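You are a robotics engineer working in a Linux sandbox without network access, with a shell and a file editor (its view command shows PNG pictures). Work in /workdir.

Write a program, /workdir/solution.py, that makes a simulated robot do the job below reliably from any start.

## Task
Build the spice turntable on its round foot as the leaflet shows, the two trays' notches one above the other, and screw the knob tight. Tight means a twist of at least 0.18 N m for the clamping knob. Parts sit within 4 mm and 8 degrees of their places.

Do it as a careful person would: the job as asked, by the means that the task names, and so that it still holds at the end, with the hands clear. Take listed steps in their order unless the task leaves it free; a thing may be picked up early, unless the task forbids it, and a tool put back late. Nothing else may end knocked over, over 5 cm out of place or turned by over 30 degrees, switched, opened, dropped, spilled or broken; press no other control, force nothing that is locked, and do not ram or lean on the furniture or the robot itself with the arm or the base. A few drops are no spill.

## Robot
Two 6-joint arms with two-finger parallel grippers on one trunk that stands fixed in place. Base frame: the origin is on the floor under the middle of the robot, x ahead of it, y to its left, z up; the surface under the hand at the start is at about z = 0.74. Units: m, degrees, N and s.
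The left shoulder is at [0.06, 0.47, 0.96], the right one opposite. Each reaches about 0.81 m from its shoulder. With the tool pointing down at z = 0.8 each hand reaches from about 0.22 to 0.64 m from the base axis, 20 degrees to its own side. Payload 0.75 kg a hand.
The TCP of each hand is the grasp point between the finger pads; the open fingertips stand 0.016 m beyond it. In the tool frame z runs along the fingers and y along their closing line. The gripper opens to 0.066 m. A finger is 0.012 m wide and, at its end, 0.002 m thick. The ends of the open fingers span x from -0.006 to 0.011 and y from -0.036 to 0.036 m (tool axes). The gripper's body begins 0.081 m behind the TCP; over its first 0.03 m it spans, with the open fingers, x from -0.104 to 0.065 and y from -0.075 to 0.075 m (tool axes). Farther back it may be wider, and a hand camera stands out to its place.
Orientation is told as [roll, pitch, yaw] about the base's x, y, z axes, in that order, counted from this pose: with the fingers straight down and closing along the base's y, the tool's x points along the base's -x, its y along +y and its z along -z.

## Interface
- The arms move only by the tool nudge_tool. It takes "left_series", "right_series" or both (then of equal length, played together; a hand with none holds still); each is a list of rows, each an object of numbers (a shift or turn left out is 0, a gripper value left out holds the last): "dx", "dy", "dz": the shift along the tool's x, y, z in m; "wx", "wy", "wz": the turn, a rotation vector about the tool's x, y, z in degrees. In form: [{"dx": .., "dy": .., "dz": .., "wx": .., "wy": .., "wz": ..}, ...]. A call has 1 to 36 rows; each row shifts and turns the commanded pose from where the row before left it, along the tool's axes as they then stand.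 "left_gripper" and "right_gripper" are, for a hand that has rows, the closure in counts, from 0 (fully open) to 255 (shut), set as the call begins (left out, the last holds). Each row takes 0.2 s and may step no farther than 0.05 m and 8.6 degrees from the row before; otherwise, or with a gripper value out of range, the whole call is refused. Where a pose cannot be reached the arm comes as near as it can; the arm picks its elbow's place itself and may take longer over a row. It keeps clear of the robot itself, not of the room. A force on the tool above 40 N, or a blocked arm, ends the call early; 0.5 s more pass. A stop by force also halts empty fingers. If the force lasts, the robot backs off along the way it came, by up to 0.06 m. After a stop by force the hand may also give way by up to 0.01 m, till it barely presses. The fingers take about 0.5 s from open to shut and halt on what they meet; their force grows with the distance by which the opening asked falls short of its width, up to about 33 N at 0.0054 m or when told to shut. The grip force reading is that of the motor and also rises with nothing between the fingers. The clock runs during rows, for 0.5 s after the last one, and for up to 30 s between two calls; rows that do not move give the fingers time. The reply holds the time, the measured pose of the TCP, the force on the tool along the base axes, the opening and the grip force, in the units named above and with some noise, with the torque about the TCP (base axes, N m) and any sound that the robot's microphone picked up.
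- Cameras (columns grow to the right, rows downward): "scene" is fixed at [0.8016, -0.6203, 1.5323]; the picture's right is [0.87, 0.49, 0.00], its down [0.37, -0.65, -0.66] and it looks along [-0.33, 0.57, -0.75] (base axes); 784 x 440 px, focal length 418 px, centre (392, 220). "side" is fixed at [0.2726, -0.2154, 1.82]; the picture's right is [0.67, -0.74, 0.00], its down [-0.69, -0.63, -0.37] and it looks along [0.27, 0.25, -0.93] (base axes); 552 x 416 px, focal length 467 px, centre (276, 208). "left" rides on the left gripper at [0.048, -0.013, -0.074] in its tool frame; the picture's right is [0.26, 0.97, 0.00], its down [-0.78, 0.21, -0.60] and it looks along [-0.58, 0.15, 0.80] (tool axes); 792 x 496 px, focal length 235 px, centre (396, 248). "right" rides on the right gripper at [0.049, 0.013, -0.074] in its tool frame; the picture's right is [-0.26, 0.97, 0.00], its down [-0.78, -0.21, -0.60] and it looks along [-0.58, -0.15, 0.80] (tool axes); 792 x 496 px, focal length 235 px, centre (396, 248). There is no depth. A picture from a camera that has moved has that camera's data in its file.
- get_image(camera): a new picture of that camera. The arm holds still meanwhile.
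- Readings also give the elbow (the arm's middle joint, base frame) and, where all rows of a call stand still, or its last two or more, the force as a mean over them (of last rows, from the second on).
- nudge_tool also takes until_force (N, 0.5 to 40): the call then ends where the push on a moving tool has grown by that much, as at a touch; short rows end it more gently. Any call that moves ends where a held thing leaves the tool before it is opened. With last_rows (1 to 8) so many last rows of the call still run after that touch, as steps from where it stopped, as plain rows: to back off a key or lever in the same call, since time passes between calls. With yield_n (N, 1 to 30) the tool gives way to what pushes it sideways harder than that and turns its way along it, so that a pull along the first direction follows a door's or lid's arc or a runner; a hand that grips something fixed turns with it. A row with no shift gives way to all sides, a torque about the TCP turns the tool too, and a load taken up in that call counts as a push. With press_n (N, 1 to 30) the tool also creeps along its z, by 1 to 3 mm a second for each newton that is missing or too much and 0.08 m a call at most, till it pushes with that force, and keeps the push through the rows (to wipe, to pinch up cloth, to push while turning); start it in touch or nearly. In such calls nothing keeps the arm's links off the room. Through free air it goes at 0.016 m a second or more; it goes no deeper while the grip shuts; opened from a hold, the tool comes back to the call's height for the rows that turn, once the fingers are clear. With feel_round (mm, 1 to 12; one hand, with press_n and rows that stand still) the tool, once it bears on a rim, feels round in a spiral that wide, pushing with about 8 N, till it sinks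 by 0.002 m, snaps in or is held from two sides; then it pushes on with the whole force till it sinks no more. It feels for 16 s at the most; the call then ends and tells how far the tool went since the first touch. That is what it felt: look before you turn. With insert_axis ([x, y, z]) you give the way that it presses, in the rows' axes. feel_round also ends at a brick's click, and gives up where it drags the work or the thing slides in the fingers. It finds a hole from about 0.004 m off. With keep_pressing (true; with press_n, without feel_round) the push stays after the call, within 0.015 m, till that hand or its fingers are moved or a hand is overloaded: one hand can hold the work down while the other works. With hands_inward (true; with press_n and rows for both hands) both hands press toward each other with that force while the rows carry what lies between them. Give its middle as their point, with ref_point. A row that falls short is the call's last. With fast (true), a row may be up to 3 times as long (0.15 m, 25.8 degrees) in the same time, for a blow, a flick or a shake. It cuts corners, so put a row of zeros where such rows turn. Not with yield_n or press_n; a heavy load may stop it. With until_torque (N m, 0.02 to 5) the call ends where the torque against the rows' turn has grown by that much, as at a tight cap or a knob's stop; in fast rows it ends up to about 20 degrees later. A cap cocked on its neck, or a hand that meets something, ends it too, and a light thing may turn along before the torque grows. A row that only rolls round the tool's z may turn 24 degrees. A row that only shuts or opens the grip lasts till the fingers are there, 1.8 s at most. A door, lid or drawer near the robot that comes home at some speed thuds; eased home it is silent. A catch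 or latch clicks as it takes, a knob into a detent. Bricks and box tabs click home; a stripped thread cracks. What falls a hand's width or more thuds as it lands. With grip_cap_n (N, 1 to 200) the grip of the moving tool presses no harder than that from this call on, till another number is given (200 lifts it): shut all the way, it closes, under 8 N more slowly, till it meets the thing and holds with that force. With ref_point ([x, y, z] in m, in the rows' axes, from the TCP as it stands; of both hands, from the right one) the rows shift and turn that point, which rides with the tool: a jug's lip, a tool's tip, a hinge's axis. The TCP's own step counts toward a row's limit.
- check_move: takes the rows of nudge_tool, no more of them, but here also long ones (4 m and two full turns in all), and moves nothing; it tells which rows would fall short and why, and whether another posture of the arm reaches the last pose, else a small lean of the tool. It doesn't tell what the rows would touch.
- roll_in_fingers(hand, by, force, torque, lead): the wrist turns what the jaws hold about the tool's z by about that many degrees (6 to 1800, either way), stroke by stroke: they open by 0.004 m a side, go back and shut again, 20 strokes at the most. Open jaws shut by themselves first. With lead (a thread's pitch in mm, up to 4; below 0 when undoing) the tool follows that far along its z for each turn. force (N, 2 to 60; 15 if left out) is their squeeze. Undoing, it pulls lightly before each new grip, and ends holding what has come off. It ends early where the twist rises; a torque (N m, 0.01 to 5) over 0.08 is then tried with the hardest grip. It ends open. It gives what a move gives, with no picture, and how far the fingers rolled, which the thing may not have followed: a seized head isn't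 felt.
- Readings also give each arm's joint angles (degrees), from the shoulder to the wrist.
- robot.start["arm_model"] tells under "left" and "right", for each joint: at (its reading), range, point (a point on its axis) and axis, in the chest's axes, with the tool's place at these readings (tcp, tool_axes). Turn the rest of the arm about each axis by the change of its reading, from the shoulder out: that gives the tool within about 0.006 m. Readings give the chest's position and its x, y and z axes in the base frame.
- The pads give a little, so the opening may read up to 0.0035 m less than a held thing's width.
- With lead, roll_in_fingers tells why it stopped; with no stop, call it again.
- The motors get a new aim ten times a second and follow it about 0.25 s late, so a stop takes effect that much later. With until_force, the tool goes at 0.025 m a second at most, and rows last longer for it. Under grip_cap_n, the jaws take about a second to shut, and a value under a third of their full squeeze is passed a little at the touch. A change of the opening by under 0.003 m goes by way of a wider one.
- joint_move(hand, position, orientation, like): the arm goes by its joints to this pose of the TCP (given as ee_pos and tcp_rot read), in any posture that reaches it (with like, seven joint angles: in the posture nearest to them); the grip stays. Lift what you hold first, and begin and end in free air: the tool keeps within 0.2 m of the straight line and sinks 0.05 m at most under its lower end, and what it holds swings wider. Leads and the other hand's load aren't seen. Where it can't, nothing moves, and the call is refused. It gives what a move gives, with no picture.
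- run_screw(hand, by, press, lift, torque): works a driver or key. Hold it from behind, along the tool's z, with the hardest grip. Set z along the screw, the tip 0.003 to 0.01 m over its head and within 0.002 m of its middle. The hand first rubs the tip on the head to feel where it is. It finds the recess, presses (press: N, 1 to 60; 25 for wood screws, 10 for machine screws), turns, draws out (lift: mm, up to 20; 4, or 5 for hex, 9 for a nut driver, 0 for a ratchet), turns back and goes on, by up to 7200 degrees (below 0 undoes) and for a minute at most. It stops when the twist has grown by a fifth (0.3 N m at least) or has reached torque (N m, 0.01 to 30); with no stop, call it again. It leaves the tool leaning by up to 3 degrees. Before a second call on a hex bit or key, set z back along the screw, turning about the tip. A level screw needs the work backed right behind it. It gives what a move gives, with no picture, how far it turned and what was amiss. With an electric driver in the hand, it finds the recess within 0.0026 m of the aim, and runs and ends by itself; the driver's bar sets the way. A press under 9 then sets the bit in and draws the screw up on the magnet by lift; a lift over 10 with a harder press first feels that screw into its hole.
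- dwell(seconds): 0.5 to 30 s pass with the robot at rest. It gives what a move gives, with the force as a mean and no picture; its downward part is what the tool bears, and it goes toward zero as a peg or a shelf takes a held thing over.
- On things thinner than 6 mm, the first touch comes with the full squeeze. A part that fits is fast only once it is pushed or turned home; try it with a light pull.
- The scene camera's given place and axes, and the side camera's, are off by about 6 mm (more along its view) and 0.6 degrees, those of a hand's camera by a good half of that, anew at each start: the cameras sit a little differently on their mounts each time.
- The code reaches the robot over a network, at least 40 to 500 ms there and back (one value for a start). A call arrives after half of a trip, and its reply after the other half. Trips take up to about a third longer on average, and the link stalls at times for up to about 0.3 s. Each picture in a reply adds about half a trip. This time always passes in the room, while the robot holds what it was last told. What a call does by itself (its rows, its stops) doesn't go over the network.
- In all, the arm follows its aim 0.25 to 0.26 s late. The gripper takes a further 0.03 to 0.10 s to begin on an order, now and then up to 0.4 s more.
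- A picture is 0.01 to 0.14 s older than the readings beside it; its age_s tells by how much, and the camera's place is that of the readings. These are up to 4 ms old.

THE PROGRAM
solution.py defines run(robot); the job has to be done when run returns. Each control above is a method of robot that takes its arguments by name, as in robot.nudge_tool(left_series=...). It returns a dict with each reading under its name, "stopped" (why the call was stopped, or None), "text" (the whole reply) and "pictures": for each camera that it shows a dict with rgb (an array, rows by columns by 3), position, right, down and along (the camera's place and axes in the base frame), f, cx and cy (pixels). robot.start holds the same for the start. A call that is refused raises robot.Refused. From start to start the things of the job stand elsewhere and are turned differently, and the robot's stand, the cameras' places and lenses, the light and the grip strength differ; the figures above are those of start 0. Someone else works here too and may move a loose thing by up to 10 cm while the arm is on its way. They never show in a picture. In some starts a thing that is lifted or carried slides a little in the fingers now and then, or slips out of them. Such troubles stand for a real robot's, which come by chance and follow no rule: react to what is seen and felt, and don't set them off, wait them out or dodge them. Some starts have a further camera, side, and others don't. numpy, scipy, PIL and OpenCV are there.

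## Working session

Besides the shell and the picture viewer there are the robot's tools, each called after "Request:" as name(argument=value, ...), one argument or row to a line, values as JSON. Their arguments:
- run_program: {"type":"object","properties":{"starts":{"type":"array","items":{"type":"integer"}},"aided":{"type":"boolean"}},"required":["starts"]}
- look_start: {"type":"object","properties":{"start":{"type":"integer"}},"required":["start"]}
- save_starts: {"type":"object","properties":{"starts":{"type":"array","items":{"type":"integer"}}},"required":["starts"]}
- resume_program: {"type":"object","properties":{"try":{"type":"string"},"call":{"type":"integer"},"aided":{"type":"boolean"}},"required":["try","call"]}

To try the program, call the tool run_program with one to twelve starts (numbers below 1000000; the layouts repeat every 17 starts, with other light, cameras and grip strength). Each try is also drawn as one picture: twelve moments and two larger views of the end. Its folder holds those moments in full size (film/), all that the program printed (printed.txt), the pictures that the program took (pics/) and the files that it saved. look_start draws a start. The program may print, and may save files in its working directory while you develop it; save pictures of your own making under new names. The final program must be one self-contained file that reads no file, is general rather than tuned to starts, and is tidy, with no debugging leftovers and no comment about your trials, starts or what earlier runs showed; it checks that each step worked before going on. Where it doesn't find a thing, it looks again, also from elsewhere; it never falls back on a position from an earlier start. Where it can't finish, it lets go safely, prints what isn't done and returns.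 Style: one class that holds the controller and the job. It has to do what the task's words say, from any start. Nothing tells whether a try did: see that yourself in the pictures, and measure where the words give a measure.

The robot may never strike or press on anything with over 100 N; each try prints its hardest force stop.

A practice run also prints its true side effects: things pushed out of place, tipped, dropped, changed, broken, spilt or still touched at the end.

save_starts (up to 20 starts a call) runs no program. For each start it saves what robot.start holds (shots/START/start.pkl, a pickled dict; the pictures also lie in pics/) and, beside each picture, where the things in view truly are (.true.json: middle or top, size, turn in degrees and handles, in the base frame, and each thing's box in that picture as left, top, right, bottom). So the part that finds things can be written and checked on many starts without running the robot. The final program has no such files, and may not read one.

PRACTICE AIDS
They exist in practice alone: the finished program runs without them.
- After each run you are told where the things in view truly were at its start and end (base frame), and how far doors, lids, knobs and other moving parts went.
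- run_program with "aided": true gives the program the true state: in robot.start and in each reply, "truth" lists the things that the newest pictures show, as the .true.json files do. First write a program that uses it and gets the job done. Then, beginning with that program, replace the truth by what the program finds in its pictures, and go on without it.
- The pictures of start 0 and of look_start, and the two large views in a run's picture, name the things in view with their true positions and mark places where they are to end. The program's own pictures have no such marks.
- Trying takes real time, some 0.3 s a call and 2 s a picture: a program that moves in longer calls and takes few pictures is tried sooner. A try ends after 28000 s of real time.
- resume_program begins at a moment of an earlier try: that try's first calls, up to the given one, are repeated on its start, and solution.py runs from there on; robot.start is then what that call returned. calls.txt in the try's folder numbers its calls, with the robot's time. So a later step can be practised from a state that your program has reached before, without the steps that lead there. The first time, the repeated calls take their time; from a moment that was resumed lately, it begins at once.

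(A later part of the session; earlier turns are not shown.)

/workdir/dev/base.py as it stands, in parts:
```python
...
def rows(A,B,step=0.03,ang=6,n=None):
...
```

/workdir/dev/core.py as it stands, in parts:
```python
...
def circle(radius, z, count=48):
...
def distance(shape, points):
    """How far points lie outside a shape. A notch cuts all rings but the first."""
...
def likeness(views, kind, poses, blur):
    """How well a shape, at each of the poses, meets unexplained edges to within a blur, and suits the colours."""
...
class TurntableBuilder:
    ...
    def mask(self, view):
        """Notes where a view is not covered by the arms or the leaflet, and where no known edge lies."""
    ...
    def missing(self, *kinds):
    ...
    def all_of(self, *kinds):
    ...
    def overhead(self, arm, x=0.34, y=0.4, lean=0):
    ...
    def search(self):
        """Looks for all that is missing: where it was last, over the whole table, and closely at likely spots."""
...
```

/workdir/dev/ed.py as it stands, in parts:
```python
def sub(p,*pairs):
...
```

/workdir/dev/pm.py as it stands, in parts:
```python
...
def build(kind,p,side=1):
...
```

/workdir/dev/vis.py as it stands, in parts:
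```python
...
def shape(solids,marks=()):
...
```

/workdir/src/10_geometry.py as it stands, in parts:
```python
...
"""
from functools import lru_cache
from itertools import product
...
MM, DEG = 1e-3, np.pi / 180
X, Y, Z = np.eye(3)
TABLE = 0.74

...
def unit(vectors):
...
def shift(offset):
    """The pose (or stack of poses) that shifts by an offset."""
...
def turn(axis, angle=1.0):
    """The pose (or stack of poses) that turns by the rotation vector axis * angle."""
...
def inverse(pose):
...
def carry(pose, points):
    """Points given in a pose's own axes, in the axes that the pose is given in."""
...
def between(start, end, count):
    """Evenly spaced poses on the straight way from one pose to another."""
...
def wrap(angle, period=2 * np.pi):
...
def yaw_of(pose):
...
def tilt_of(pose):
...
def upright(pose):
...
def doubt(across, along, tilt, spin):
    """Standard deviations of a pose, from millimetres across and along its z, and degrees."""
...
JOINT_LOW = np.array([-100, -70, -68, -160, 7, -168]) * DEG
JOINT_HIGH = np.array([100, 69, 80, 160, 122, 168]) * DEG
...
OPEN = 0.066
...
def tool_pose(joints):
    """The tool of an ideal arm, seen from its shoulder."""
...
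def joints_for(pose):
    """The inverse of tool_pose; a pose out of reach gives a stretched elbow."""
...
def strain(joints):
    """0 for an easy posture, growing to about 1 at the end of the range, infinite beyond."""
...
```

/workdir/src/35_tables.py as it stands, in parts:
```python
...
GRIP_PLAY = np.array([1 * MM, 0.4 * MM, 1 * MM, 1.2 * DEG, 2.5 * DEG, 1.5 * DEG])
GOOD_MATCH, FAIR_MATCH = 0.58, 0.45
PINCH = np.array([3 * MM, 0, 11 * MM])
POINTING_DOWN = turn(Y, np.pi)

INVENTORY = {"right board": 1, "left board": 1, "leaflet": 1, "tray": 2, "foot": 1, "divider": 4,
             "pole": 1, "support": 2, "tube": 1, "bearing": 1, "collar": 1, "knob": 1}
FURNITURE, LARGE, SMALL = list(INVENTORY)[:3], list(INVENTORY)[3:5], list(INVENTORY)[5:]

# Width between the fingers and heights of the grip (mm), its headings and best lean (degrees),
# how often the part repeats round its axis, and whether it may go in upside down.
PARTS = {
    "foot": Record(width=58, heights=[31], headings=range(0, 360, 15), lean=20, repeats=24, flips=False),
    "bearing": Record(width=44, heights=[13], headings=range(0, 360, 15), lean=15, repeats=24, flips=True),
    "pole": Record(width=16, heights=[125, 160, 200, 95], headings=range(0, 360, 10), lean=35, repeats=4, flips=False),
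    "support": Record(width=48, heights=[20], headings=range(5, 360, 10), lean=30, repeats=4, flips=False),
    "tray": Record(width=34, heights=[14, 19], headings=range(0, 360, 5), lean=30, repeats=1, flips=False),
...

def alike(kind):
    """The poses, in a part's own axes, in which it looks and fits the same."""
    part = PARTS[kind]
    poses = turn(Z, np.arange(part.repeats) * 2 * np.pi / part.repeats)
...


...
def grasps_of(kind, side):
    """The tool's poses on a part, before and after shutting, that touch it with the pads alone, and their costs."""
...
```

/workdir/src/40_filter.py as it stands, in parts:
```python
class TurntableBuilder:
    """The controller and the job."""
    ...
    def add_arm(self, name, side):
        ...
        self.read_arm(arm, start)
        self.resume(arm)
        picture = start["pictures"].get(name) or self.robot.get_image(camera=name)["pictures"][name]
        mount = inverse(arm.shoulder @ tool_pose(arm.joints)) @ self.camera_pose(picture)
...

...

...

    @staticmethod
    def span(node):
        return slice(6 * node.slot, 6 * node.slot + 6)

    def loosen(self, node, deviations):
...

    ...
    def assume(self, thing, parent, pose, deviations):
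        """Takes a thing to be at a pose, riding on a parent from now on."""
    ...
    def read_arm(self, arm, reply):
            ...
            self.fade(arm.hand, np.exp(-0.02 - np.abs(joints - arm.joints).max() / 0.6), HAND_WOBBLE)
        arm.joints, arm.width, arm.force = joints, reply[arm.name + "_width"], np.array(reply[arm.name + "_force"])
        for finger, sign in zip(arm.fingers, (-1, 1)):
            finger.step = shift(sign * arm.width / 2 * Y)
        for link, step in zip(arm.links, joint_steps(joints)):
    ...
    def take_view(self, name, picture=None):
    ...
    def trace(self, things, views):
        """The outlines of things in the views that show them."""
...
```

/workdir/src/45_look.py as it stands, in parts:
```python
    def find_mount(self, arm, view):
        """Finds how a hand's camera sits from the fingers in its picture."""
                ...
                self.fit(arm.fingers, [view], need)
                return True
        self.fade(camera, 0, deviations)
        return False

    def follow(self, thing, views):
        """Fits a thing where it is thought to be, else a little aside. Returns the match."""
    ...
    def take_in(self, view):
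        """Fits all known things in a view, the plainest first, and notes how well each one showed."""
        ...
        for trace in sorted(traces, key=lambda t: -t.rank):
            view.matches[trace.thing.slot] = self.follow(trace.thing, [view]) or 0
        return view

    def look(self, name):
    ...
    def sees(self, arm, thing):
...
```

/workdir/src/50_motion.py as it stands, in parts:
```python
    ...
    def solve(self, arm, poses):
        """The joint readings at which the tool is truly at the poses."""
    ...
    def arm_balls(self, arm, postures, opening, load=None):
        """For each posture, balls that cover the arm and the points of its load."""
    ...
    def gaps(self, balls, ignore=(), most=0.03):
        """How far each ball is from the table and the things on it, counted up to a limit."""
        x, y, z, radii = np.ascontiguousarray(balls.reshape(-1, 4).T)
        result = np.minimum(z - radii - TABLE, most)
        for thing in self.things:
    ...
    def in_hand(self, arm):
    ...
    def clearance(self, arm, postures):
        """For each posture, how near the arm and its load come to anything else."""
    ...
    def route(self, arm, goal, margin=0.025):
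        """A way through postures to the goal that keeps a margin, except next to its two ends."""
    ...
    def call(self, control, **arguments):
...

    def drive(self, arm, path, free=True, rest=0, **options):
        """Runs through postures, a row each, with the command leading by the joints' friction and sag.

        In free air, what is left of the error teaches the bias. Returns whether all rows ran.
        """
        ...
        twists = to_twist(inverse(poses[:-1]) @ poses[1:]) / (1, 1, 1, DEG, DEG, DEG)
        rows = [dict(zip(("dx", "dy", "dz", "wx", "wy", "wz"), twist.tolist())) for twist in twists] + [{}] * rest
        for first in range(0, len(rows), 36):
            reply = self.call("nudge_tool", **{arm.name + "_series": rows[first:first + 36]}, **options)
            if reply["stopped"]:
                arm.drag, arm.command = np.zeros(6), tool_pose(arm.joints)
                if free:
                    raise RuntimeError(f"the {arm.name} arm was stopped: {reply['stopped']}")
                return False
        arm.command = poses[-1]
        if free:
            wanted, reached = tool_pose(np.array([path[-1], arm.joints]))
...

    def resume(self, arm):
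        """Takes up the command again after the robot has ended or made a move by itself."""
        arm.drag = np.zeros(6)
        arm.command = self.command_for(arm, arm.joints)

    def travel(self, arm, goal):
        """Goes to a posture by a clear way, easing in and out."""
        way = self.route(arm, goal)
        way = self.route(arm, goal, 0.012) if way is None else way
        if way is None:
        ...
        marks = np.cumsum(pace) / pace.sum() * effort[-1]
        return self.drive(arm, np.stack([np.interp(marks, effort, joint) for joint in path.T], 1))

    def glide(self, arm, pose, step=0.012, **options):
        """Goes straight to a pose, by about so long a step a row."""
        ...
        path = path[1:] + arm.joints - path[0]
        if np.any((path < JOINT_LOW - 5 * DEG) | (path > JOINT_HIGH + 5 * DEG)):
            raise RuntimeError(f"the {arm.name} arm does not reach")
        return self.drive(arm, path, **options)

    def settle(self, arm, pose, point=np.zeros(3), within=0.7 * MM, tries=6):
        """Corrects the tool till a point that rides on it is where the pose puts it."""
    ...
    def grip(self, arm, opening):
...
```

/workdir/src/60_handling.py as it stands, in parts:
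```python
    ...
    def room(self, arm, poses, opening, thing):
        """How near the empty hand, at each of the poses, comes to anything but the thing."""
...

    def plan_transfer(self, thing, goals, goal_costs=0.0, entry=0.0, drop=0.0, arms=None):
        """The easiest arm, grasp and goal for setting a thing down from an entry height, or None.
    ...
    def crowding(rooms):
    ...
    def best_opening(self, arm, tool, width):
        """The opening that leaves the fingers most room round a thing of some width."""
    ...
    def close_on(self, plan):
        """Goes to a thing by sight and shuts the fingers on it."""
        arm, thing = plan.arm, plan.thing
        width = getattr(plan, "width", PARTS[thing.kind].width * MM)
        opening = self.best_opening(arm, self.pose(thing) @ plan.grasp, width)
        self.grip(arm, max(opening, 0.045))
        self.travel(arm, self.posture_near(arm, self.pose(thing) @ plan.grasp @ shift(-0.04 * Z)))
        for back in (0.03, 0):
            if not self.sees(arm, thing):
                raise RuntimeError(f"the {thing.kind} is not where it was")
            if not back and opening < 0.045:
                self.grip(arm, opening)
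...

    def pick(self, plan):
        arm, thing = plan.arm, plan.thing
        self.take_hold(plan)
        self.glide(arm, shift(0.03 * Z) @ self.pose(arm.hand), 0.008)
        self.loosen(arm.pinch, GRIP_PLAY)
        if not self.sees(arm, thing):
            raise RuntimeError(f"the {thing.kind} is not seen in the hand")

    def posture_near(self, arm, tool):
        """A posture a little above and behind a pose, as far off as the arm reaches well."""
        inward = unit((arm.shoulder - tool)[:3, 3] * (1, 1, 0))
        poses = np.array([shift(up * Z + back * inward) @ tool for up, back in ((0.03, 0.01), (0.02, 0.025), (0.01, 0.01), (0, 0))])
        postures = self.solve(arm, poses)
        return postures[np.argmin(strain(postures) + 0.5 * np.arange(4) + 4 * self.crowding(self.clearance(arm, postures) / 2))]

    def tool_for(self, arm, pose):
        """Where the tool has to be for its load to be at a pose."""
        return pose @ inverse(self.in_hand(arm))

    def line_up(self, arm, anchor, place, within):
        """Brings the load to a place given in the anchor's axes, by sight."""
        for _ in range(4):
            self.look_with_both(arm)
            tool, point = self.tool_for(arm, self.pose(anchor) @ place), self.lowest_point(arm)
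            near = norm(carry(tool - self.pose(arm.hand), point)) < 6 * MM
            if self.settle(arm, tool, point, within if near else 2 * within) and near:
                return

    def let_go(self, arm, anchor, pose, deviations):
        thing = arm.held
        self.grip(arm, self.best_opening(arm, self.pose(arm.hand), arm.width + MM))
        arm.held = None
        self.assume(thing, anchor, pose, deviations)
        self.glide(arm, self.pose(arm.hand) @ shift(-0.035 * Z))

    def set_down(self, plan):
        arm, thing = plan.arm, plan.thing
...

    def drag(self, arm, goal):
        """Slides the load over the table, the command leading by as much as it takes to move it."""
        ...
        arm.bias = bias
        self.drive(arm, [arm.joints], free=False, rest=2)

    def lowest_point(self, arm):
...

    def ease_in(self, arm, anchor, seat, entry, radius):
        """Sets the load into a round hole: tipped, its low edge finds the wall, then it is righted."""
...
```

View /workdir/v/lay.png

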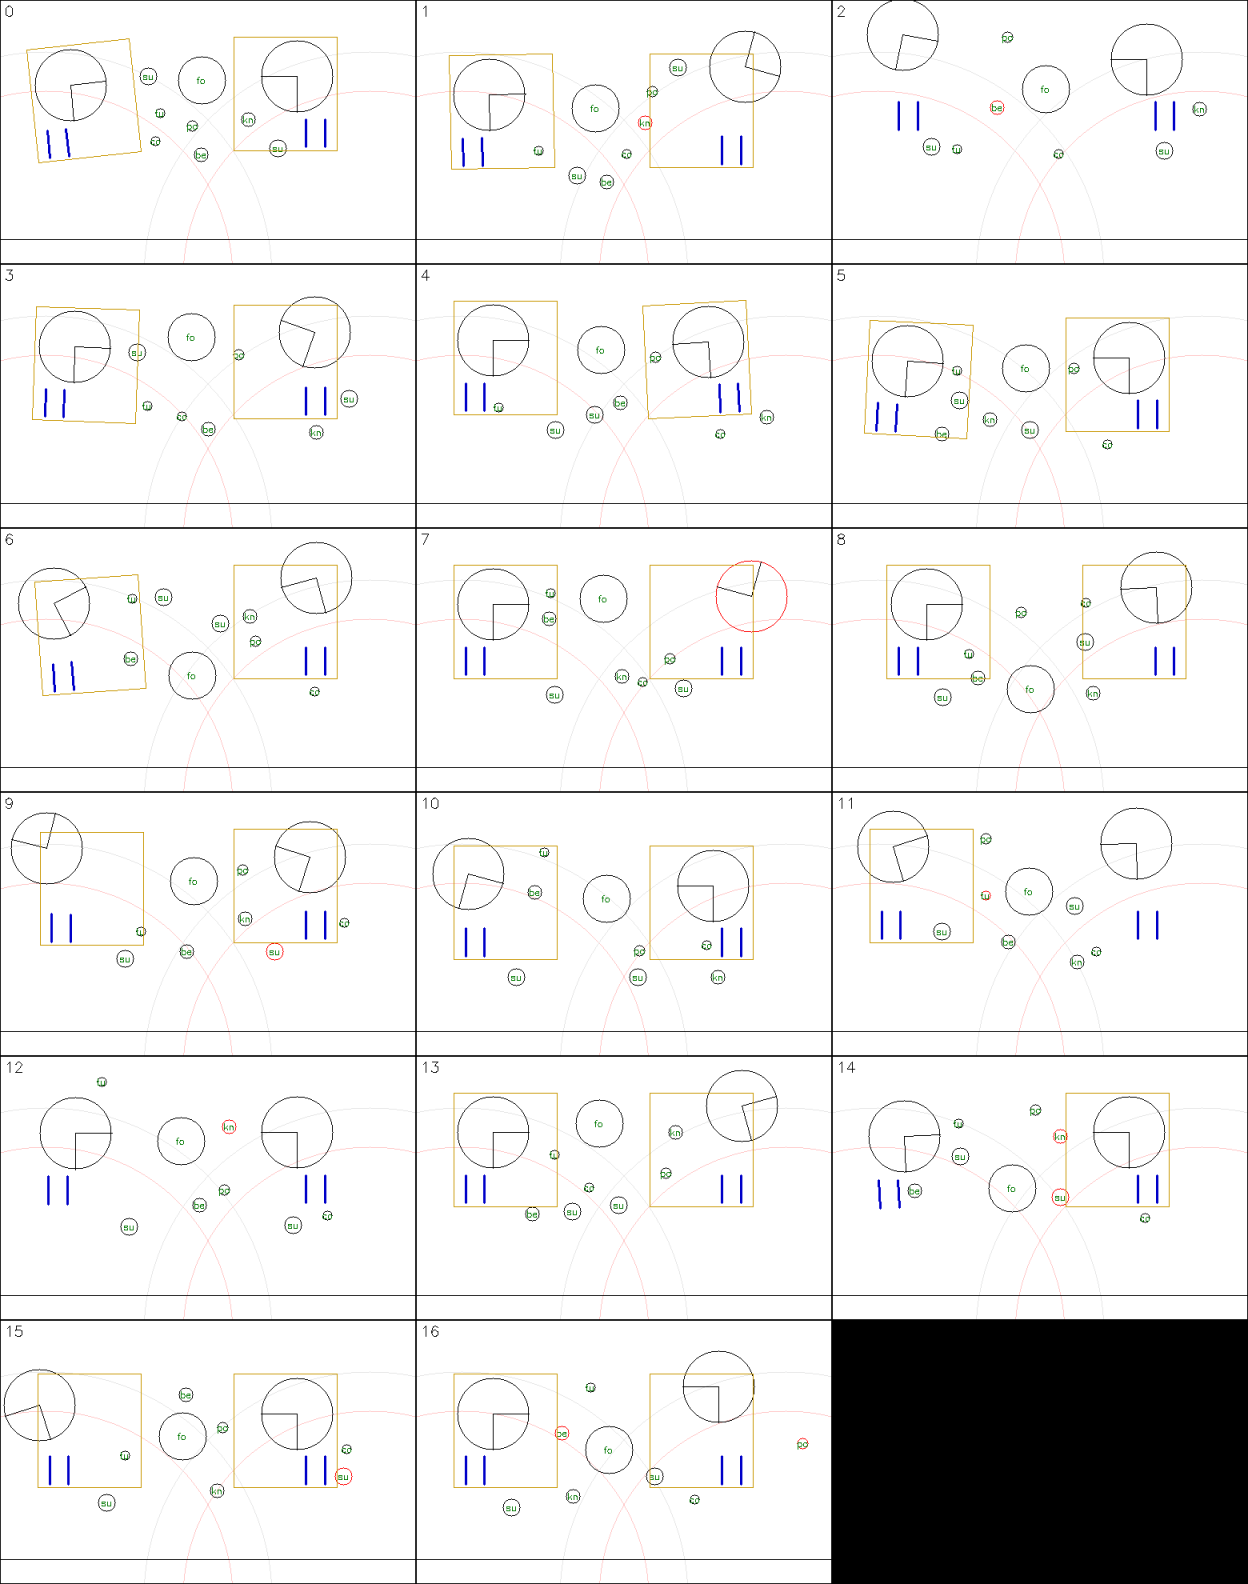

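```bash
cd /workdir && export OMP_NUM_THREADS=1; python3 - <<'E'
import sys; sys.path.insert(0,'dev')
from ed import sub
sub('src/35_tables.py','''

def alike(kind):''','''
# The leaflet's steps after the foot: the part, what carries it, its seat there, how far above the
# seat it first meets the work, and how far it may slide down by itself.
STEPS = [Record(name=name, kind=name.split()[-1], anchor=anchor, seat=seat, entry=entry * MM, drop=drop * MM)
         for name, anchor, seat, entry, drop in (
    ("bearing", "foot", shift(0.04 * Z), 6, 0),
    ("pole", "foot", shift(0.0214 * Z), 35, 0),
    ("lower support", "pole", shift(0.0403 * Z), 190, 40),
    ("lower tray", "pole", shift(0.0663 * Z), 164, 40),
    ("first divider", "tray", turn(Z, 90 * DEG) @ shift((0.0605, 0, 0.0035)), 24, 0),
    ("second divider", "tray", turn(Z, 180 * DEG) @ shift((0.0605, 0, 0.0035)), 24, 0),
    ("tube", "pole", shift(0.0903 * Z), 140, 40),
    ("upper support", "pole", shift(0.1503 * Z), 80, 20),
    ("upper tray", "pole", shift(0.1763 * Z), 54, 20),
    ("third divider", "tray", turn(Z, 90 * DEG) @ shift((0.0605, 0, 0.0035)), 24, 0),
    ("fourth divider", "tray", turn(Z, 180 * DEG) @ shift((0.0605, 0, 0.0035)), 24, 0),
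    ("collar", "pole", shift(0.2003 * Z), 30, 10),
    ("knob", "pole", shift(0.2255 * Z), 5, 0))]
KNOB_HOME = 0.2163
# Places for the foot where both hands reach the top of the pole from straight above.
SITES = shift([(0.305, y, TABLE) for y in (-0.015, 0.015, -0.04, 0.04)])


def alike(kind):''')
sub('src/40_filter.py','''        arm.joints, arm.width, arm.force = joints, reply[arm.name + "_width"], np.array(reply[arm.name + "_force"])
''','''        arm.joints, arm.width, arm.force = joints, reply[arm.name + "_width"], np.array(reply[arm.name + "_force"])
        arm.twist = reply[arm.name + "_torque"][2]
''')
sub('src/45_look.py','''            view.matches[trace.thing.slot] = self.follow(trace.thing, [view]) or 0
''','''            quality = view.matches[trace.thing.slot] = self.follow(trace.thing, [view]) or 0
            trace.thing.misses = (trace.thing.misses + (quality < 0.3)) * (quality < FAIR_MATCH)
''','''FAIR_MATCH


    def look_with_both''','''FAIR_MATCH

    def see_load(self, arm):
        """Sees how the load sits in the fingers, allowing for ever more of a slide."""
        for slide in (1, 2, 4, 6):
            self.loosen(arm.pinch, slide * GRIP_PLAY)
            if self.sees(arm, arm.held):
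                return
        raise RuntimeError(f"the {arm.held.kind} is not seen in the hand")

    def forget(self, thing):
        self.assume(thing, None, self.pose(thing), np.zeros(6))
        thing.known = thing.built = False

    def look_with_both''')
sub('src/50_motion.py','''        result = np.minimum(z - radii - TABLE, most)''','''        result = np.minimum(np.minimum(z - TABLE, WALL - y) - radii, most)''',
'from the table and the things on it','from the wall, the table and the things on it',
'''        rows = [dict(zip(("dx", "dy", "dz", "wx", "wy", "wz"), twist.tolist())) for twist in twists] + [{}] * rest
        for first in range(0, len(rows), 36):
            reply = self.call("nudge_tool", **{arm.name + "_series": rows[first:first + 36]}, **options)
            if reply["stopped"]:
                arm.drag, arm.command = np.zeros(6), tool_pose(arm.joints)
                if free:
                    raise RuntimeError(f"the {arm.name} arm was stopped: {reply['stopped']}")
                return False
        arm.command = poses[-1]
''','''        self.play(arm, [dict(zip(("dx", "dy", "dz", "wx", "wy", "wz"), twist.tolist())) for twist in twists], poses[-1])
''','''        return True

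    @staticmethod
    def command_for''','''
    @staticmethod
    def command_for''',
'''    def drive(self, arm, path, free=True, rest=0, **options):''','''    def play(self, arm, rows, command):
        """Sends the rows that lead to a commanded pose."""
        for first in range(0, len(rows), 36):
            reply = self.call("nudge_tool", **{arm.name + "_series": rows[first:first + 36]})
            if reply["stopped"] or "out of reach" in reply["text"]:
                arm.drag, arm.command = np.zeros(6), tool_pose(arm.joints)
                raise RuntimeError(f"the {arm.name} arm was stopped: {reply['stopped'] or 'out of reach'}")
        arm.command = command
        if arm.held and not self.holds(arm):
            raise RuntimeError(f"the {arm.held.kind} has slipped out")

    @staticmethod
    def holds(arm):
        return arm.width > 0.7 * PARTS[arm.held.kind].width * MM - 1.5 * MM

    def drive(self, arm, path, free=True):''',' teaches the bias. Returns whether all rows ran.',' teaches the bias.',
'''    def resume(self, arm):
        """Takes up the command again after the robot has ended or made a move by itself."""
        arm.drag = np.zeros(6)
        arm.command = self.command_for(arm, arm.joints)
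''','''    def relax(self, arm):
        """Takes all lead out of the command, so that the arm neither pushes nor creeps."""
        arm.drag = np.zeros(6)
        self.drive(arm, [arm.joints], free=False)

    def roll(self, arm, angle):
        count = int(abs(angle) / (22 * DEG)) + 1
        self.play(arm, [{"wz": angle / count / DEG}] * count, arm.command @ turn(Z, angle))

    @staticmethod
    def check_reach(arm, postures):
        if np.any((postures < JOINT_LOW - 5 * DEG) | (postures > JOINT_HIGH + 5 * DEG)):
            raise RuntimeError(f"the {arm.name} arm does not reach")
''','''        way = self.route(arm, goal)
''','''        self.check_reach(arm, goal)
        way = self.route(arm, goal)
''','        return self.drive(arm, np.stack(','        self.drive(arm, np.stack(','step=0.012, **options):','step=0.012, free=True):',
'''        if np.any((path < JOINT_LOW - 5 * DEG) | (path > JOINT_HIGH + 5 * DEG)):
            raise RuntimeError(f"the {arm.name} arm does not reach")
        return self.drive(arm, path, **options)
''','''        self.check_reach(arm, path)
        self.drive(arm, path, free)
''')
sub('src/40_filter.py','        self.resume(arm)\n','        arm.drag, arm.command = np.zeros(6), self.command_for(arm, arm.joints)\n')
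sub('src/10_geometry.py','TABLE = 0.74','TABLE, WALL = 0.74, 0.635')
s=open('src/60_handling.py').read()
def cut(a,b,new):
    global s
    i=s.index(a); j=s.index(b) if b else len(s); s=s[:i]+new+s[j:]
cut('    def plan_transfer','    @staticmethod\n    def crowding','''    def ways_to_take(self, arm, thing, opening, most_lean):
        """The grasps by which an arm can take a thing, as grasps_of gives them, or the one it has."""
        if arm.held is thing:
            return inverse(self.in_hand(arm))[None], inverse(self.in_hand(arm))[None], np.zeros(1)
        grasps, holds, costs = grasps_of(thing.kind, arm.side)
        approach = self.pose(thing) @ grasps @ shift(np.outer([0, -0.015, -0.04], Z))[:, None]
        costs = costs + strain(self.solve(arm, approach)).mean(0)
        usable = np.isfinite(costs) & (np.abs(grasps[:, 2, 2]) > np.cos(most_lean))
        if arm.held or self.other(arm).held is thing or not usable.any():
            return None
        costs[usable] += self.crowding(self.room(arm, approach[:, usable], opening, thing).min(0))
        usable &= np.isfinite(costs)
        return (grasps[usable], holds[usable], costs[usable]) if usable.any() else None

    def plan_transfer(self, thing, goals, goal_costs=0.0, entry=0.0, drop=0.0, most_lean=np.pi, limit=np.inf):
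        """The easiest arm, grasp and goal for setting a thing down from an entry height, or None.

        The thing may be let go above its goal by up to the drop, where it slides the rest of the way.
        """
        best, opening = None, min(PARTS[thing.kind].width * MM + 0.009, OPEN)
        heights = np.unique(np.r_[np.arange(0, drop + MM, 0.01), np.linspace(drop, entry + 0.015, 3)])
        letting_go = heights <= drop + MM
        for arm in sorted(self.arms, key=lambda arm: -arm.side * self.pose(thing)[1, 3]):
            ways = self.ways_to_take(arm, thing, opening, most_lean)
            if ways is None:
                continue
            grasps, holds, costs = ways
            totals, tools = costs[:, None] + goal_costs + np.zeros(len(goals)), goals @ holds[:, None]
            ends = inverse(arm.shoulder) @ shift(np.outer(heights[[0, -1]], Z))[:, None, None] @ tools
            hopes = totals + strain(joints_for(ends)).mean(0)
            order = np.argsort(hopes, axis=None)[:1600]
            for first in range(0, len(order), 40):
                grasp, goal = np.unravel_index(order[first:first + 40], totals.shape)
                if hopes[grasp[0], goal[0]] + 0.3 >= limit:
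                    break
                way = shift(np.outer(heights, Z))[:, None] @ tools[grasp, goal]
                rooms = np.minimum.accumulate(self.room(arm, way, opening, thing)[::-1])[::-1]
                rooms = np.minimum(rooms[letting_go], self.room(arm, way[letting_go] @ shift(-0.015 * Z), opening, thing))
                cost = (totals[grasp, goal] + strain(self.solve(arm, way)).max(0)
                        + self.crowding(rooms) + heights[letting_go, None] / 0.025)
                level, k = np.unravel_index(cost.argmin(), cost.shape)
                if cost[level, k] < limit:
                    limit = cost[level, k]
                    best = Record(cost=limit, arm=arm, thing=thing, grasp=grasps[grasp[k]],
                                  hold=holds[grasp[k]], goal=goals[goal[k]], drop=heights[level])
        return best

''')
s=s.replace('width = getattr(plan, "width", PARTS[thing.kind].width * MM)','width = PARTS[thing.kind].width * MM')
s=s.replace('''        self.grip(arm, max(opening, 0.045))
''','''        self.make_way(self.other(arm), self.pose(thing)[:3, 3])
        self.grip(arm, max(opening, 0.045))
''').replace('''            if not self.sees(arm, thing):
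                raise RuntimeError(f"the {thing.kind} is not where it was")''','''            if not self.sees(arm, thing):
                thing.misses += 3
                raise RuntimeError(f"the {thing.kind} is not where it was")''')
cut('    def pick(','    def posture_near','''    def pick(self, plan):
        if plan.arm.held is not plan.thing:
            self.take_hold(plan)
            self.lift(plan.arm)

    def lift(self, arm):
        """Raises the load clear of what it stands on or is threaded on."""
        bottom, height = carry(self.pose(arm.hand), self.lowest_point(arm)), 0.03
        for thing in self.built("foot", "bearing", "pole"):
            top = carry(self.pose(thing), thing.shape.height * Z)
            if norm((top - bottom)[:2]) < 0.025:
                height = max(height, top[2] + 0.012 - bottom[2])
        self.glide(arm, shift(height * Z) @ self.pose(arm.hand), 0.008)
        self.see_load(arm)

    def make_way(self, arm, spot):
        """Takes an idle hand to where it watches the stack, or farther off if the work is at a spot near there."""
        postures = [self.overhead(arm)]
        for foot, (x, y, z) in product(self.built("foot"), ((0.08, 0.24, 0.31), (0, 0.23, 0.29), (0.09, 0.21, 0.22), (0, 0.23, 0.22))):
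            place = self.pose(foot)[:3, 3] + (x, y * arm.side, z)
            if (place - spot)[1] * arm.side > 0.19:
                heading = turn(Z, np.arctan2(-y * arm.side, -x))
                postures.append(self.solve(arm, shift(place) @ heading @ turn(Y, -30 * DEG) @ POINTING_DOWN))
        postures = np.array(postures[::-1])
        usable = np.isfinite(strain(postures)) & (self.clearance(arm, postures) > 0.027)
        posture = postures[usable.argmax() if usable.any() else -1]
        if np.abs(posture - arm.joints).max() > 4 * DEG:
            self.travel(arm, posture)
        if not arm.held and arm.width < 0.06:
            self.grip(arm, OPEN)

''')
s=s.replace('''            self.look_with_both(arm)
            tool, point''','''            if self.look_with_both(arm)[arm.held.slot] < FAIR_MATCH:
                self.see_load(arm)
            tool, point''')
cut('    def set_down(','    def drag(','''    def put_aside(self, thing):
        """Stands a part upright on a bare spot of the table within easy reach. Tells whether there was a way."""
        spots = np.array(list(product((0.28, 0.31, 0.34), np.outer((-1, 1), np.arange(0.23, 0.5, 0.03)).flat, [TABLE])))
        rooms = np.min([distance(other.shape, carry(inverse(self.pose(other)), spots + 0.01 * Z))
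                        for other in self.things if other.known and other is not thing], 0) - thing.shape.breadth
        costs = 3 * self.crowding(rooms / 6) + np.abs(np.abs(spots[:, 1]) - 0.25 - thing.shape.height) * 3
        best = np.concatenate([np.argsort(costs + 99 * (spots[:, 1] * side < 0))[:3] for side in (1, -1)])
        goals = np.concatenate(shift(spots[best])[:, None] @ turn(Z, np.arange(12) * 30 * DEG))
        if PARTS[thing.kind].flips:
            goals = np.r_[goals, goals @ alike(thing.kind)[-1]]
        plan = self.plan_transfer(thing, goals, np.resize(np.repeat(costs[best], 12), len(goals)))
        if plan is None:
            return False
        arm = plan.arm
        self.pick(plan)
        self.travel(arm, self.posture_near(arm, self.tool_for(arm, shift(0.015 * Z) @ plan.goal)))
        self.see_load(arm)
        self.settle(arm, self.tool_for(arm, shift(0.008 * Z) @ plan.goal), self.lowest_point(arm), 2 * MM, 3)
        self.guide(arm, (plan.goal, -3 * Z, 5))
        self.relax(arm)
        pose = shift((self.pose(thing) - plan.goal)[:3, 3] * (1, 1, 0)) @ plan.goal
        self.let_go(arm, None, pose, doubt(3, 0.3, 0.3, 3))
        thing.misses += 3 * (not self.sees(arm, thing))
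        return True

''')
s=s.replace('''        self.drive(arm, [arm.joints], free=False, rest=2)
''','''        self.relax(arm)
''')
cut('    def ease_in(',None,'')
open('src/60_handling.py','w').write(s)
open('src/70_stack.py','w').write('''    # ------------------------------------------------------------ turning the stack

    def built(self, *kinds):
        """The parts of some kinds that are in their places, from the bottom up."""
        return sorted((thing for thing in self.all_of(*kinds) if thing.built), key=lambda thing: self.pose(thing)[2, 3])

    def plan_spin(self, angle):
        """The easiest arm and grasp for turning the stack on its bearing, or None."""
        plans, axis = [], upright(self.pose(*self.built("pole")))
        for arm, thing in product(self.arms, self.built("pole") + self.built("support", "tray", "tube", "collar")[-1:]):
            ways = self.ways_to_take(arm, thing, PARTS[thing.kind].width * MM + 0.009, 22 * DEG)
            if ways:
                grasps, holds, costs = ways
                turns = axis @ turn(Z, np.linspace(0, angle, 9))[:, None] @ inverse(axis)
                postures = self.solve(arm, turns @ self.pose(thing) @ holds)
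                costs = 0.5 * costs + strain(postures).max(0)
                costs[np.abs(np.diff(postures, axis=0)).max((0, 2)) > 1.2] = np.inf
                k = costs.argmin()
                plans.append(Record(cost=costs[k], arm=arm, thing=thing, grasp=grasps[k]))
        return cheapest(plans)

    def spin(self, plan, angle):
        arm, (pole,) = plan.arm, self.built("pole")
        self.close_on(plan)
        axis = upright(self.pose(pole))
        turns = axis @ turn(Z, np.linspace(0, angle, int(abs(angle) / (6 * DEG)) + 2)) @ inverse(axis)
        path = self.solve(arm, turns @ self.pose(arm.hand))
        self.drive(arm, path[1:] + arm.joints - path[0], free=False)
        self.assume(pole, pole.parent, turns[-1] @ axis, doubt(0.3, 0.2, 1, 8))
        self.back_off(arm)
        self.look_with_both(arm)

    def turn_to_suit(self, planner, easy):
        """A planner's plan. Where that is not easy, the stack is first turned to a better heading."""
        plan = planner(np.inf)
        for pole in self.built("pole") * 2:
            limit, step, choice = plan.cost - 1 if plan else np.inf, pole.step, None
            for angle in np.array([40, -40, 80, -80, 120, -120, 160, -160]) * DEG:
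                if limit > easy - 1:
                    pole.step = step @ turn(Z, angle)
                    option, pole.step = planner(limit), step
                    grasp = option and self.plan_spin(angle)
                    if grasp:
                        limit, choice = option.cost, (grasp, angle)
            if not choice:
                break
            self.spin(*choice)
            plan = planner(np.inf)
        return plan

    def find_heading(self):
        """Finds anew how the stack is turned, by the notch of its top tray."""
        for tray in self.built("tray")[-1:]:
            pole, views, angles = tray.parent, [self.take_view(name) for name in self.cameras], np.arange(180) * 2 * DEG
            for view in views:
                self.mask(view)
                view.unexplained = view.uncovered
            scores = likeness(views, "tray", self.pose(tray) @ turn(Z, angles), 3 * MM)[0]
            self.assume(pole, pole.parent, self.pose(pole) @ turn(Z, angles[scores.argmax()]), doubt(0.3, 0.3, 1.5, 3))
            for view in views:
                self.take_in(view)

    # ------------------------------------------------------------ the foot

    def in_the_way(self, plan):
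        """The things that the foot or the hand would meet on the way to a site, or that the trays would cover."""
        way = between(self.pose(plan.thing), plan.goal, 20)
        tools = np.r_[way @ plan.grasp, way[[0, -1]] @ plan.grasp @ shift(-0.04 * Z)]
        hand = np.concatenate(self.arm_balls(plan.arm, self.solve(plan.arm, tools), OPEN))
        rim = np.concatenate(carry(way, np.r_[circle(70, 8), circle(35, 8, 12)] * MM))
        balls, result = np.r_[hand, np.c_[rim, np.zeros(len(rim))]], []
        for thing in self.things:
            if thing.known and thing is not plan.thing:
                pose, small = self.pose(thing), thing.kind in SMALL
                gap = np.min(distance(thing.shape, carry(inverse(pose), balls[:, :3])) - balls[:, 3])
                keep_off = (0.085 if thing.kind in ("bearing", "pole") else 0.115) + thing.shape.breadth
                if gap < 0.01 * small or small and norm((pose - plan.goal)[:2, 3]) < keep_off:
                    result.append(thing)
        return result

    def plan_site(self, foot):
        """The arm, grasp and site for the foot that need least clearing."""
        small, plans = [thing for thing in self.all_of(*SMALL) if thing.known], []
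        for site, gone in product(SITES, (small, [thing for thing in small if thing.kind != "pole"])):
            for thing in gone:
                thing.known = False
            options = [self.plan_transfer(foot, site @ turn(Z, yaw_of(self.pose(foot)) + np.array([-15, 0, 15]) * DEG), arms=[arm])
                       for arm in self.arms]
            for thing in gone:
                thing.known = True
            for plan in filter(None, options):
                plan.clear = self.in_the_way(plan)
                plan.cost += 20 * abs(site[1, 3]) + sum(2 + 10 * thing.shape.height if thing.kind in SMALL else 30 for thing in plan.clear)
                plans.append(plan)
        return cheapest(plans)

    def bring_foot(self):
        """Clears the way, and slides the foot, which is too heavy to lift, to where both hands can build."""
        for _ in range(8):
            foot, = self.loose("foot")
            plan = self.plan_site(foot)
            if plan is None:
                raise RuntimeError("the foot is out of reach")
            clear = sorted((thing for thing in plan.clear if thing.kind in SMALL), key=lambda thing: -thing.shape.height)
            if not any(self.put_aside(thing) for thing in clear):
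                break
        self.take_hold(plan)
        self.drag(plan.arm, plan.goal)
        self.release_foot(plan.arm)
        if not self.sees(plan.arm, foot) or norm((self.pose(foot) - plan.goal)[:2, 3]) > 0.015:
            raise RuntimeError("the foot has not come to its site")
        foot.built = True

    def release_foot(self, arm):
        self.loosen(arm.pinch, 2 * GRIP_PLAY)
        self.look(arm.name)
        pose = upright(self.pose(arm.held))
        pose[2, 3] = TABLE
        self.let_go(arm, None, pose, doubt(3, 0.2, 0.1, 0.1))

    # ------------------------------------------------------------ putting parts in

    def bring_over(self, arm, anchor, place, within):
        self.make_way(self.other(arm), self.pose(anchor)[:3, 3])
        self.travel(arm, self.posture_near(arm, self.tool_for(arm, shift(0.007 * Z) @ self.pose(anchor) @ place)))
        self.line_up(arm, anchor, place, within)

    def ease_in(self, arm, anchor, seat, entry, radius):
        """Sets the load into a round hole: tipped, its low edge finds the wall, then it is righted."""
        inward = unit((arm.shoulder - self.pose(anchor))[:3, 3] * (1, 1, 0))

        def at(back, height, tip):
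            goal = self.pose(anchor) @ seat
            pivot = shift(carry(goal @ inverse(self.in_hand(arm)), self.lowest_point(arm)))
            return shift(height * Z - back * inward) @ pivot @ turn(np.cross(Z, inward), tip) @ inverse(pivot) @ goal

        tip, back, aside = 8 * DEG, 1.2 * MM + 0.07 * radius, 135 * radius * inward
        self.bring_over(arm, anchor, inverse(self.pose(anchor)) @ at(back, entry + radius * tip + 4 * MM, tip), 0.9 * MM)
        self.guide(arm, (at(back, entry, tip), -2 * Z, 4), (at(0, entry, tip), aside - 2 * Z, 3),
                   (at(0, entry - MM, tip), aside - 2 * Z, 2), (at(0, entry - 3 * MM, 0), 0.7 * aside - 3 * Z, 5),
                   (at(0, entry - 6 * MM, 0), -4 * Z, 3))
        self.check_depth(arm, at(0, entry - 2.5 * MM, 0))
        self.guide(arm, (at(0, 0, 0), -3 * Z, int(entry / 0.004)), (at(0, 0, 0), -10 * Z, 3))

    def thread(self, arm, pole, seat, entry, drop):
        """Leads the load down the square pole, wiggling it over the pole's shoulder."""
        def at(height, wiggle=0):
            return self.pose(pole) @ shift(max(height, 0) * Z) @ turn(Z, wiggle * DEG) @ seat

        self.bring_over(arm, pole, shift((entry + 0.005) * Z) @ seat, MM)
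        self.guide(arm, (at(entry - 0.016), 0 * Z, 5), (at(entry - 0.022, 3), -Z, 3),
                   (at(entry - 0.026, -3), -Z, 3), (at(entry - 0.035), -Z, 3))
        self.check_depth(arm, at(entry - 0.024))
        self.guide(arm, (at(drop + 0.005), -Z, int((entry - drop) / 0.008)), (at(drop), -2 * Z, 3))

    def slot_in(self, arm, tray, seat):
        """Slides a divider down between the tray's guides."""
        self.bring_over(arm, tray, shift(0.026 * Z) @ seat, MM)
        self.line_up(arm, tray, shift(0.014 * Z) @ seat, 0.8 * MM)
        goal = self.pose(tray) @ seat
        self.guide(arm, (shift(0.006 * Z) @ goal, -Z, 4), (goal, -3 * Z, 3))
        self.check_depth(arm, shift(0.006 * Z) @ goal)

    def start_thread(self, arm, pole, seat):
        """Sets the knob on the stud and turns it till the thread has it."""
        seats = seat @ alike("knob")
        postures = self.solve(arm, self.tool_for(arm, self.pose(pole) @ seats @ turn(Z, -np.arange(0, 201, 20) * DEG)[:, None]))
        seat = seats[np.argmin(np.minimum(strain(postures), 5).T @ np.geomspace(10, 1, len(postures)))]
        self.bring_over(arm, pole, shift(0.01 * Z) @ seat, 0.7 * MM)
        self.guide(arm, (self.pose(pole) @ shift(MM * Z) @ seat, -3 * Z, 6))
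        poses = self.pose(arm.held) @ turn(Z, -np.arange(0, 201, 5) * DEG)
        reached = np.isfinite(np.cumsum(strain(self.solve(arm, self.tool_for(arm, poses)))))
        self.guide(arm, *[(pose, -3 * Z, 1) for pose in poses[:max(reached.sum(), 1)]])

    def check_depth(self, arm, pose):
        if self.pose(arm.held)[2, 3] > pose[2, 3]:
            raise RuntimeError(f"the {arm.held.kind} has not gone in")

    def plan_step(self, step, anchor, limit):
        seats, costs = step.seat @ alike(step.kind), 0.0
        if step.kind == "pole":
            seats = step.seat @ alike("foot")
        elif step.kind == "tray" and self.built("tray"):
            heading = yaw_of(inverse(self.pose(anchor)) @ self.pose(*self.built("tray")))
            seats = seats @ turn(Z, heading - wrap(heading, np.pi / 2))
        elif step.kind == "tray":
            seats = step.seat @ alike("pole")
            costs = 0.5 * np.abs(wrap(yaw_of(self.pose(anchor) @ seats) - 45 * DEG))
        return cheapest(self.plan_transfer(thing, self.pose(anchor) @ seats, costs, step.entry, step.drop,
                                           (12 if step.kind == "knob" else 180) * DEG, limit)
                        for thing in self.all_of(step.kind) if thing.known and not thing.built)

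    def prepare(self, step, anchor):
        """A plan for a step. A part that lies awkwardly is first stood up elsewhere, or its neighbour is."""
        for patience in (6, 9, np.inf, np.inf):
            things = self.loose(step.kind)
            plan = self.turn_to_suit(lambda limit: self.plan_step(step, anchor, limit), 4 if step.kind in ("tray", "divider") else np.inf)
            if plan and (plan.cost < patience or step.kind in ("tray", "divider")):
                return plan
            neighbours = [other for other in self.all_of(*SMALL[1:]) if not plan and other.known and not other.built
                          and any(norm((self.pose(other) - self.pose(thing))[:2, 3]) < 0.15 for thing in things)]
            if not any(self.put_aside(thing) for thing in things + neighbours):
                break
        if plan is None:
            raise RuntimeError(f"there is no way to take the {step.name}")
        return plan

    def install(self, step):
        """Does one step of the leaflet, and sees that the part sits."""
        anchor = self.built(step.anchor)[-1]
        plan = self.prepare(step, anchor)
        arm, thing, seat = plan.arm, plan.thing, inverse(self.pose(anchor)) @ plan.goal
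        self.pick(plan)
        if step.anchor == "foot":
            self.ease_in(arm, anchor, seat, step.entry, 0.022 if step.kind == "bearing" else 0.01)
        elif step.anchor == "tray":
            self.slot_in(arm, anchor, seat)
        elif step.kind == "knob":
            self.start_thread(arm, anchor, seat)
        else:
            self.thread(arm, anchor, seat, step.entry, plan.drop)
        self.guide(arm, (self.pose(thing), -Z, 2))
        self.let_go(arm, anchor, self.pose(anchor) @ seat, doubt(0.8, 2.5 + 0.2 * plan.drop / MM, 1.5, 3))
        for pole in self.built("pole"):
            self.loosen(pole, POLE_PLAY)
        if self.look_with_both(arm)[thing.slot] < FAIR_MATCH:
            self.forget(thing)
            raise RuntimeError(f"the {step.name} is not seen in its place")
        error = inverse(self.pose(anchor) @ seat) @ self.pose(thing)
        self.note_seat(step, thing, error)
        if norm(error[:3, 3]) > 3 * MM or tilt_of(error) > 4 * DEG:
            raise RuntimeError(f"the {step.name} does not sit")
        thing.built = True

    def note_seat(self, step, thing, error):
        pass

    # ------------------------------------------------------------ tightening

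    def plan_brace(self, limit):
        """Which hand stops the upper tray with shut fingers in its notch, and how, while the other turns the knob."""
        tray, plans = self.pose(self.built("tray")[-1]), []
        aside, radius, lean = np.array(list(product((0, -10), (0.085, 0.075), (70, 60)))).T
        stops = (shift(np.outer(radius, X) + (0, -0.024, 0.01)) @ turn(Z, aside * DEG) @ turn(Y, lean * DEG)
                 @ POINTING_DOWN @ shift(-PINCH))
        for arm in self.arms:
            postures = self.solve(arm, tray @ stops)
            balls = self.arm_balls(arm, postures, 0)
            local = carry(inverse(tray), balls[..., :3])
            swept = (np.maximum(norm(local[..., :2], axis=2) - 0.115, 0.139 - local[..., 2]) - balls[..., 3]).min(1)
            costs = (strain(postures) + strain(self.solve(arm, tray @ stops @ shift(-0.05 * Z))) / 2
                     + self.crowding(self.gaps(balls).min(1) / 2) + self.crowding(swept / 3)
                     + strain(self.solve(self.other(arm), self.over(self.other(arm), carry(tray, 0.1 * Z)))))
            plans.append(Record(cost=costs.min(), arm=arm, stop=stops[costs.argmin()]))
        return cheapest(plan for plan in plans if plan.cost < limit)

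    @staticmethod
    def over(arm, point, roll=0.0):
        """The tool pointing straight down at a point, with the wrist rolled from its middle."""
        ahead = point - arm.shoulder[:3, 3]
        return shift(point) @ turn(Z, np.arctan2(ahead[1], ahead[0]) - roll) @ POINTING_DOWN

    def centre_on(self, arm, knob):
        """Brings the open fingers round the knob, by sight."""
        self.loosen(knob.parent, POLE_PLAY)
        self.loosen(knob, doubt(0.1, 1.5, 0.1, 0))
        if self.look_with_both(arm)[knob.slot] < FAIR_MATCH:
            raise RuntimeError("the knob is not seen on the pole")
        tool = shift(carry(self.pose(knob), 0.022 * Z)) @ turn(Z, yaw_of(self.pose(arm.hand) @ POINTING_DOWN)) @ POINTING_DOWN
        tool = tool @ shift(-MM * X)
        if (self.pose(arm.hand) - tool)[2, 3] > 0.015:
            self.settle(arm, shift(0.025 * Z) @ tool, within=1.2 * MM, tries=3)
        self.settle(arm, tool, within=1.2 * MM, tries=3)
        self.relax(arm)

    def stroke(self, arm, knob):
        """Turns the knob as far as the wrist goes or till it is tight. Returns the highest twist felt."""
        self.roll(arm, -160 * DEG - arm.joints[5])
        self.centre_on(arm, knob)
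        self.roll(arm, 10 * DEG)
        idle, twists = arm.twist, [0.0]
        self.grip(arm, 0)
        while arm.joints[5] < 145 * DEG and abs(arm.width - 0.0407) < 1.5 * MM and twists[-1] < FIRM_TWIST:
            self.roll(arm, min((50 if twists[-1] < 0.07 else 18) * DEG, 155 * DEG - arm.joints[5]))
            twists.append(arm.twist - idle)
        self.note_stroke(arm, idle, twists)
        self.grip(arm, 0.056)
        return max(twists)

    def note_stroke(self, arm, idle, twists):
        pass

    def tighten(self):
        (knob,), tray, plan = self.built("knob"), self.built("tray")[-1], self.plan_brace(np.inf)
        if plan is None:
            raise RuntimeError("no hand reaches the notch")
        brace, arm = plan.arm, self.other(plan.arm)
        self.grip(arm, 0.056)
        self.travel(arm, self.solve(arm, self.over(arm, carry(self.pose(knob), 0.055 * Z))))
        self.grip(brace, 0)
        self.travel(brace, self.solve(brace, self.pose(tray) @ plan.stop @ shift(-0.05 * Z)))
        self.look(brace.name)
        self.settle(brace, self.pose(tray) @ plan.stop, PINCH, 1.5 * MM, 3)
        self.relax(brace)
        for _ in range(14):
            twist = self.stroke(arm, knob)
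            if twist >= TIGHT_TWIST and (inverse(self.pose(knob.parent)) @ self.pose(knob))[2, 3] < KNOB_HOME + 4 * MM:
                break
        else:
            raise RuntimeError("the knob does not get tight")
        self.glide(brace, self.pose(brace.hand) @ shift((0, -0.004, -0.06)))
        self.make_way(brace, self.pose(knob)[:3, 3])
        self.back_off(arm)

    def straighten(self):
        """Stands the pole upright in the play of its bearing."""
        (foot, pole, knob), arm = self.built("foot", "pole", "knob"), min(self.arms, key=lambda arm: abs(self.pose(arm.hand)[1, 3]))
        for _ in range(5):
            self.loosen(pole, POLE_PLAY)
            for name in self.cameras:
                self.look(name)
            lean = (self.pose(knob) - self.pose(foot))[:3, 3] * (1, 1, 0)
            self.note_lean(lean)
            if norm(lean) < 2 * MM:
                return
            self.grip(arm, 0.056)
            self.travel(arm, self.solve(arm, self.over(arm, carry(self.pose(knob), 0.055 * Z))))
            self.centre_on(arm, knob)
            self.grip(arm, 0.038)
            for _ in range(3):
                self.loosen(pole, POLE_PLAY)
                self.look_with_both(arm)
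                self.glide(arm, shift((self.pose(foot) - self.pose(knob))[:3, 3] * (1, 1, 0)) @ self.pose(arm.hand), 2 * MM)
            self.back_off(arm)
        raise RuntimeError("the pole leans")

    def note_lean(self, lean):
        pass

''')
open('src/80_job.py','w').write('''    # ------------------------------------------------------------ the job

    def loose(self, kind):
        """The parts of a kind that are still to be built in. What has gone from its place is first found again."""
        self.look("scene")
        for thing in self.all_of(*PARTS):
            if thing.misses >= 3 and not thing.built and all(thing is not arm.held for arm in self.arms):
                self.forget(thing)
        if self.missing(*PARTS):
            self.search()
        things = [thing for thing in self.all_of(kind) if thing.known and not thing.built]
        if not things:
            raise RuntimeError(f"no {kind} is found")
        return things

    def calibrate(self):
        """Raises the hands over everything on the table, and finds how their cameras sit."""
        for arm in self.arms:
            self.glide(arm, shift(max(1.05 - self.pose(arm.hand)[2, 3], 0) * Z) @ self.pose(arm.hand))
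        for arm in self.arms:
            for x, y in ((0.34, 0.4), (0.3, 0.3), (0.45, 0.35), (0.28, 0.45)):
                self.travel(arm, self.overhead(arm, x, y))
                if self.find_mount(arm, self.take_view(arm.name)):
                    break
            else:
                raise RuntimeError(f"the {arm.name} camera does not show its fingers")

    def recover(self):
        """Gets both hands free of the work after a trouble, keeping what they still hold."""
        for arm in self.arms:
            if arm.held and not self.holds(arm):
                self.forget(arm.held)
                arm.held = None
            self.relax(arm)
            if arm.held and arm.held.kind == "foot":
                self.release_foot(arm)
            elif arm.held:
                self.lift(arm)
            elif self.clearance(arm, arm.joints[None])[0] < 0.02:
                self.back_off(arm)
        for pole in self.built("pole"):
            self.loosen(pole, 3 * POLE_PLAY)
        self.find_heading()

    def persist(self, action):
        """Does an action, and again after a trouble. Tells whether it worked."""
        for attempt in range(7):
            try:
                if attempt:
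                    self.recover()
                action()
                return True
            except (RuntimeError, self.robot.Refused) as trouble:
                self.note_trouble(trouble)
        return False

    def note_trouble(self, trouble):
        print("Trouble:", trouble)

    def withdraw(self):
        """Sets down what is still held, and takes both hands away."""
        for arm in self.arms:
            if arm.held and not self.put_aside(arm.held):
                self.let_go(arm, None, self.pose(arm.held), GRIP_PLAY)
        for arm in self.arms:
            self.travel(arm, self.overhead(arm))

    def run(self):
        work = [("calibration", self.calibrate), ("foot", self.bring_foot)]
        work += [(step.name, partial(self.install, step)) for step in STEPS]
        work.insert(-1, ("turning the notch to a hand", partial(self.turn_to_suit, self.plan_brace, 2)))
        work += [("tightening the knob", self.tighten), ("straightening the pole", self.straighten)]
        while work and self.persist(work[0][1]):
            self.note_done(work.pop(0)[0])
        if work:
            print("Not done:", ", ".join(name for name, _ in work))
            self.persist(self.recover)
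        if not self.persist(self.withdraw):
            print("Not done: taking the hands away")

    def note_done(self, name):
        pass


def run(robot):
    TurntableBuilder(robot).run()
''')
sub('src/10_geometry.py','import lru_cache','import lru_cache, partial')
sub('src/35_tables.py','GOOD_MATCH, FAIR','POLE_PLAY = doubt(0.2, 0.1, 0.7, 3)\nTIGHT_TWIST, FIRM_TWIST = 0.22, 0.27\nGOOD_MATCH, FAIR','''def alike(kind):''','''def cheapest(plans):
    return min((plan for plan in plans if plan and np.isfinite(plan.cost)), key=lambda plan: plan.cost, default=None)


def alike(kind):''')
sub('src/60_handling.py','most_lean=np.pi, limit=np.inf):','most_lean=np.pi, limit=np.inf, arms=None):','in sorted(self.arms, key','in sorted(arms or self.arms, key','''        thing = arm.held
        self.grip(arm, self.best_opening(arm, self.pose(arm.hand), arm.width + MM))
        arm.held = None
        self.assume(thing, anchor, pose, deviations)
''','''        self.assume(arm.held, anchor, pose, deviations)
        arm.held = None
        self.back_off(arm)

    def back_off(self, arm):
        self.grip(arm, self.best_opening(arm, self.pose(arm.hand), arm.width + MM))
''')
E
./build.sh; grep -n "out of reach" -r runs/0*/out.txt runs/0*/printed.txt | head -3 | cut -c1-400; grep -n "not in ignore" src/*.py
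```

```text
runs/028_start8/out.txt:17:   !! 7 nudge_tool None ['left hand out of reach, approached as far as the arm can: row 18 (row 18: the arm is stretched; short by 0.002 m and 3.0 degrees)']
runs/002_start0/printed.txt:63:left hand out of reach, approached as far as the arm can: row 5 (row 5: the arm is stretched; short by 0.015 m and 2.0 degrees)
runs/002_start0/printed.txt:87:left hand out of reach, approached as far as the arm can: row 2 (row 2: the arm is stretched; short by 0.013 m and 1.0 degrees)
src/50_motion.py:36:            if thing.known and thing not in ignore:
```

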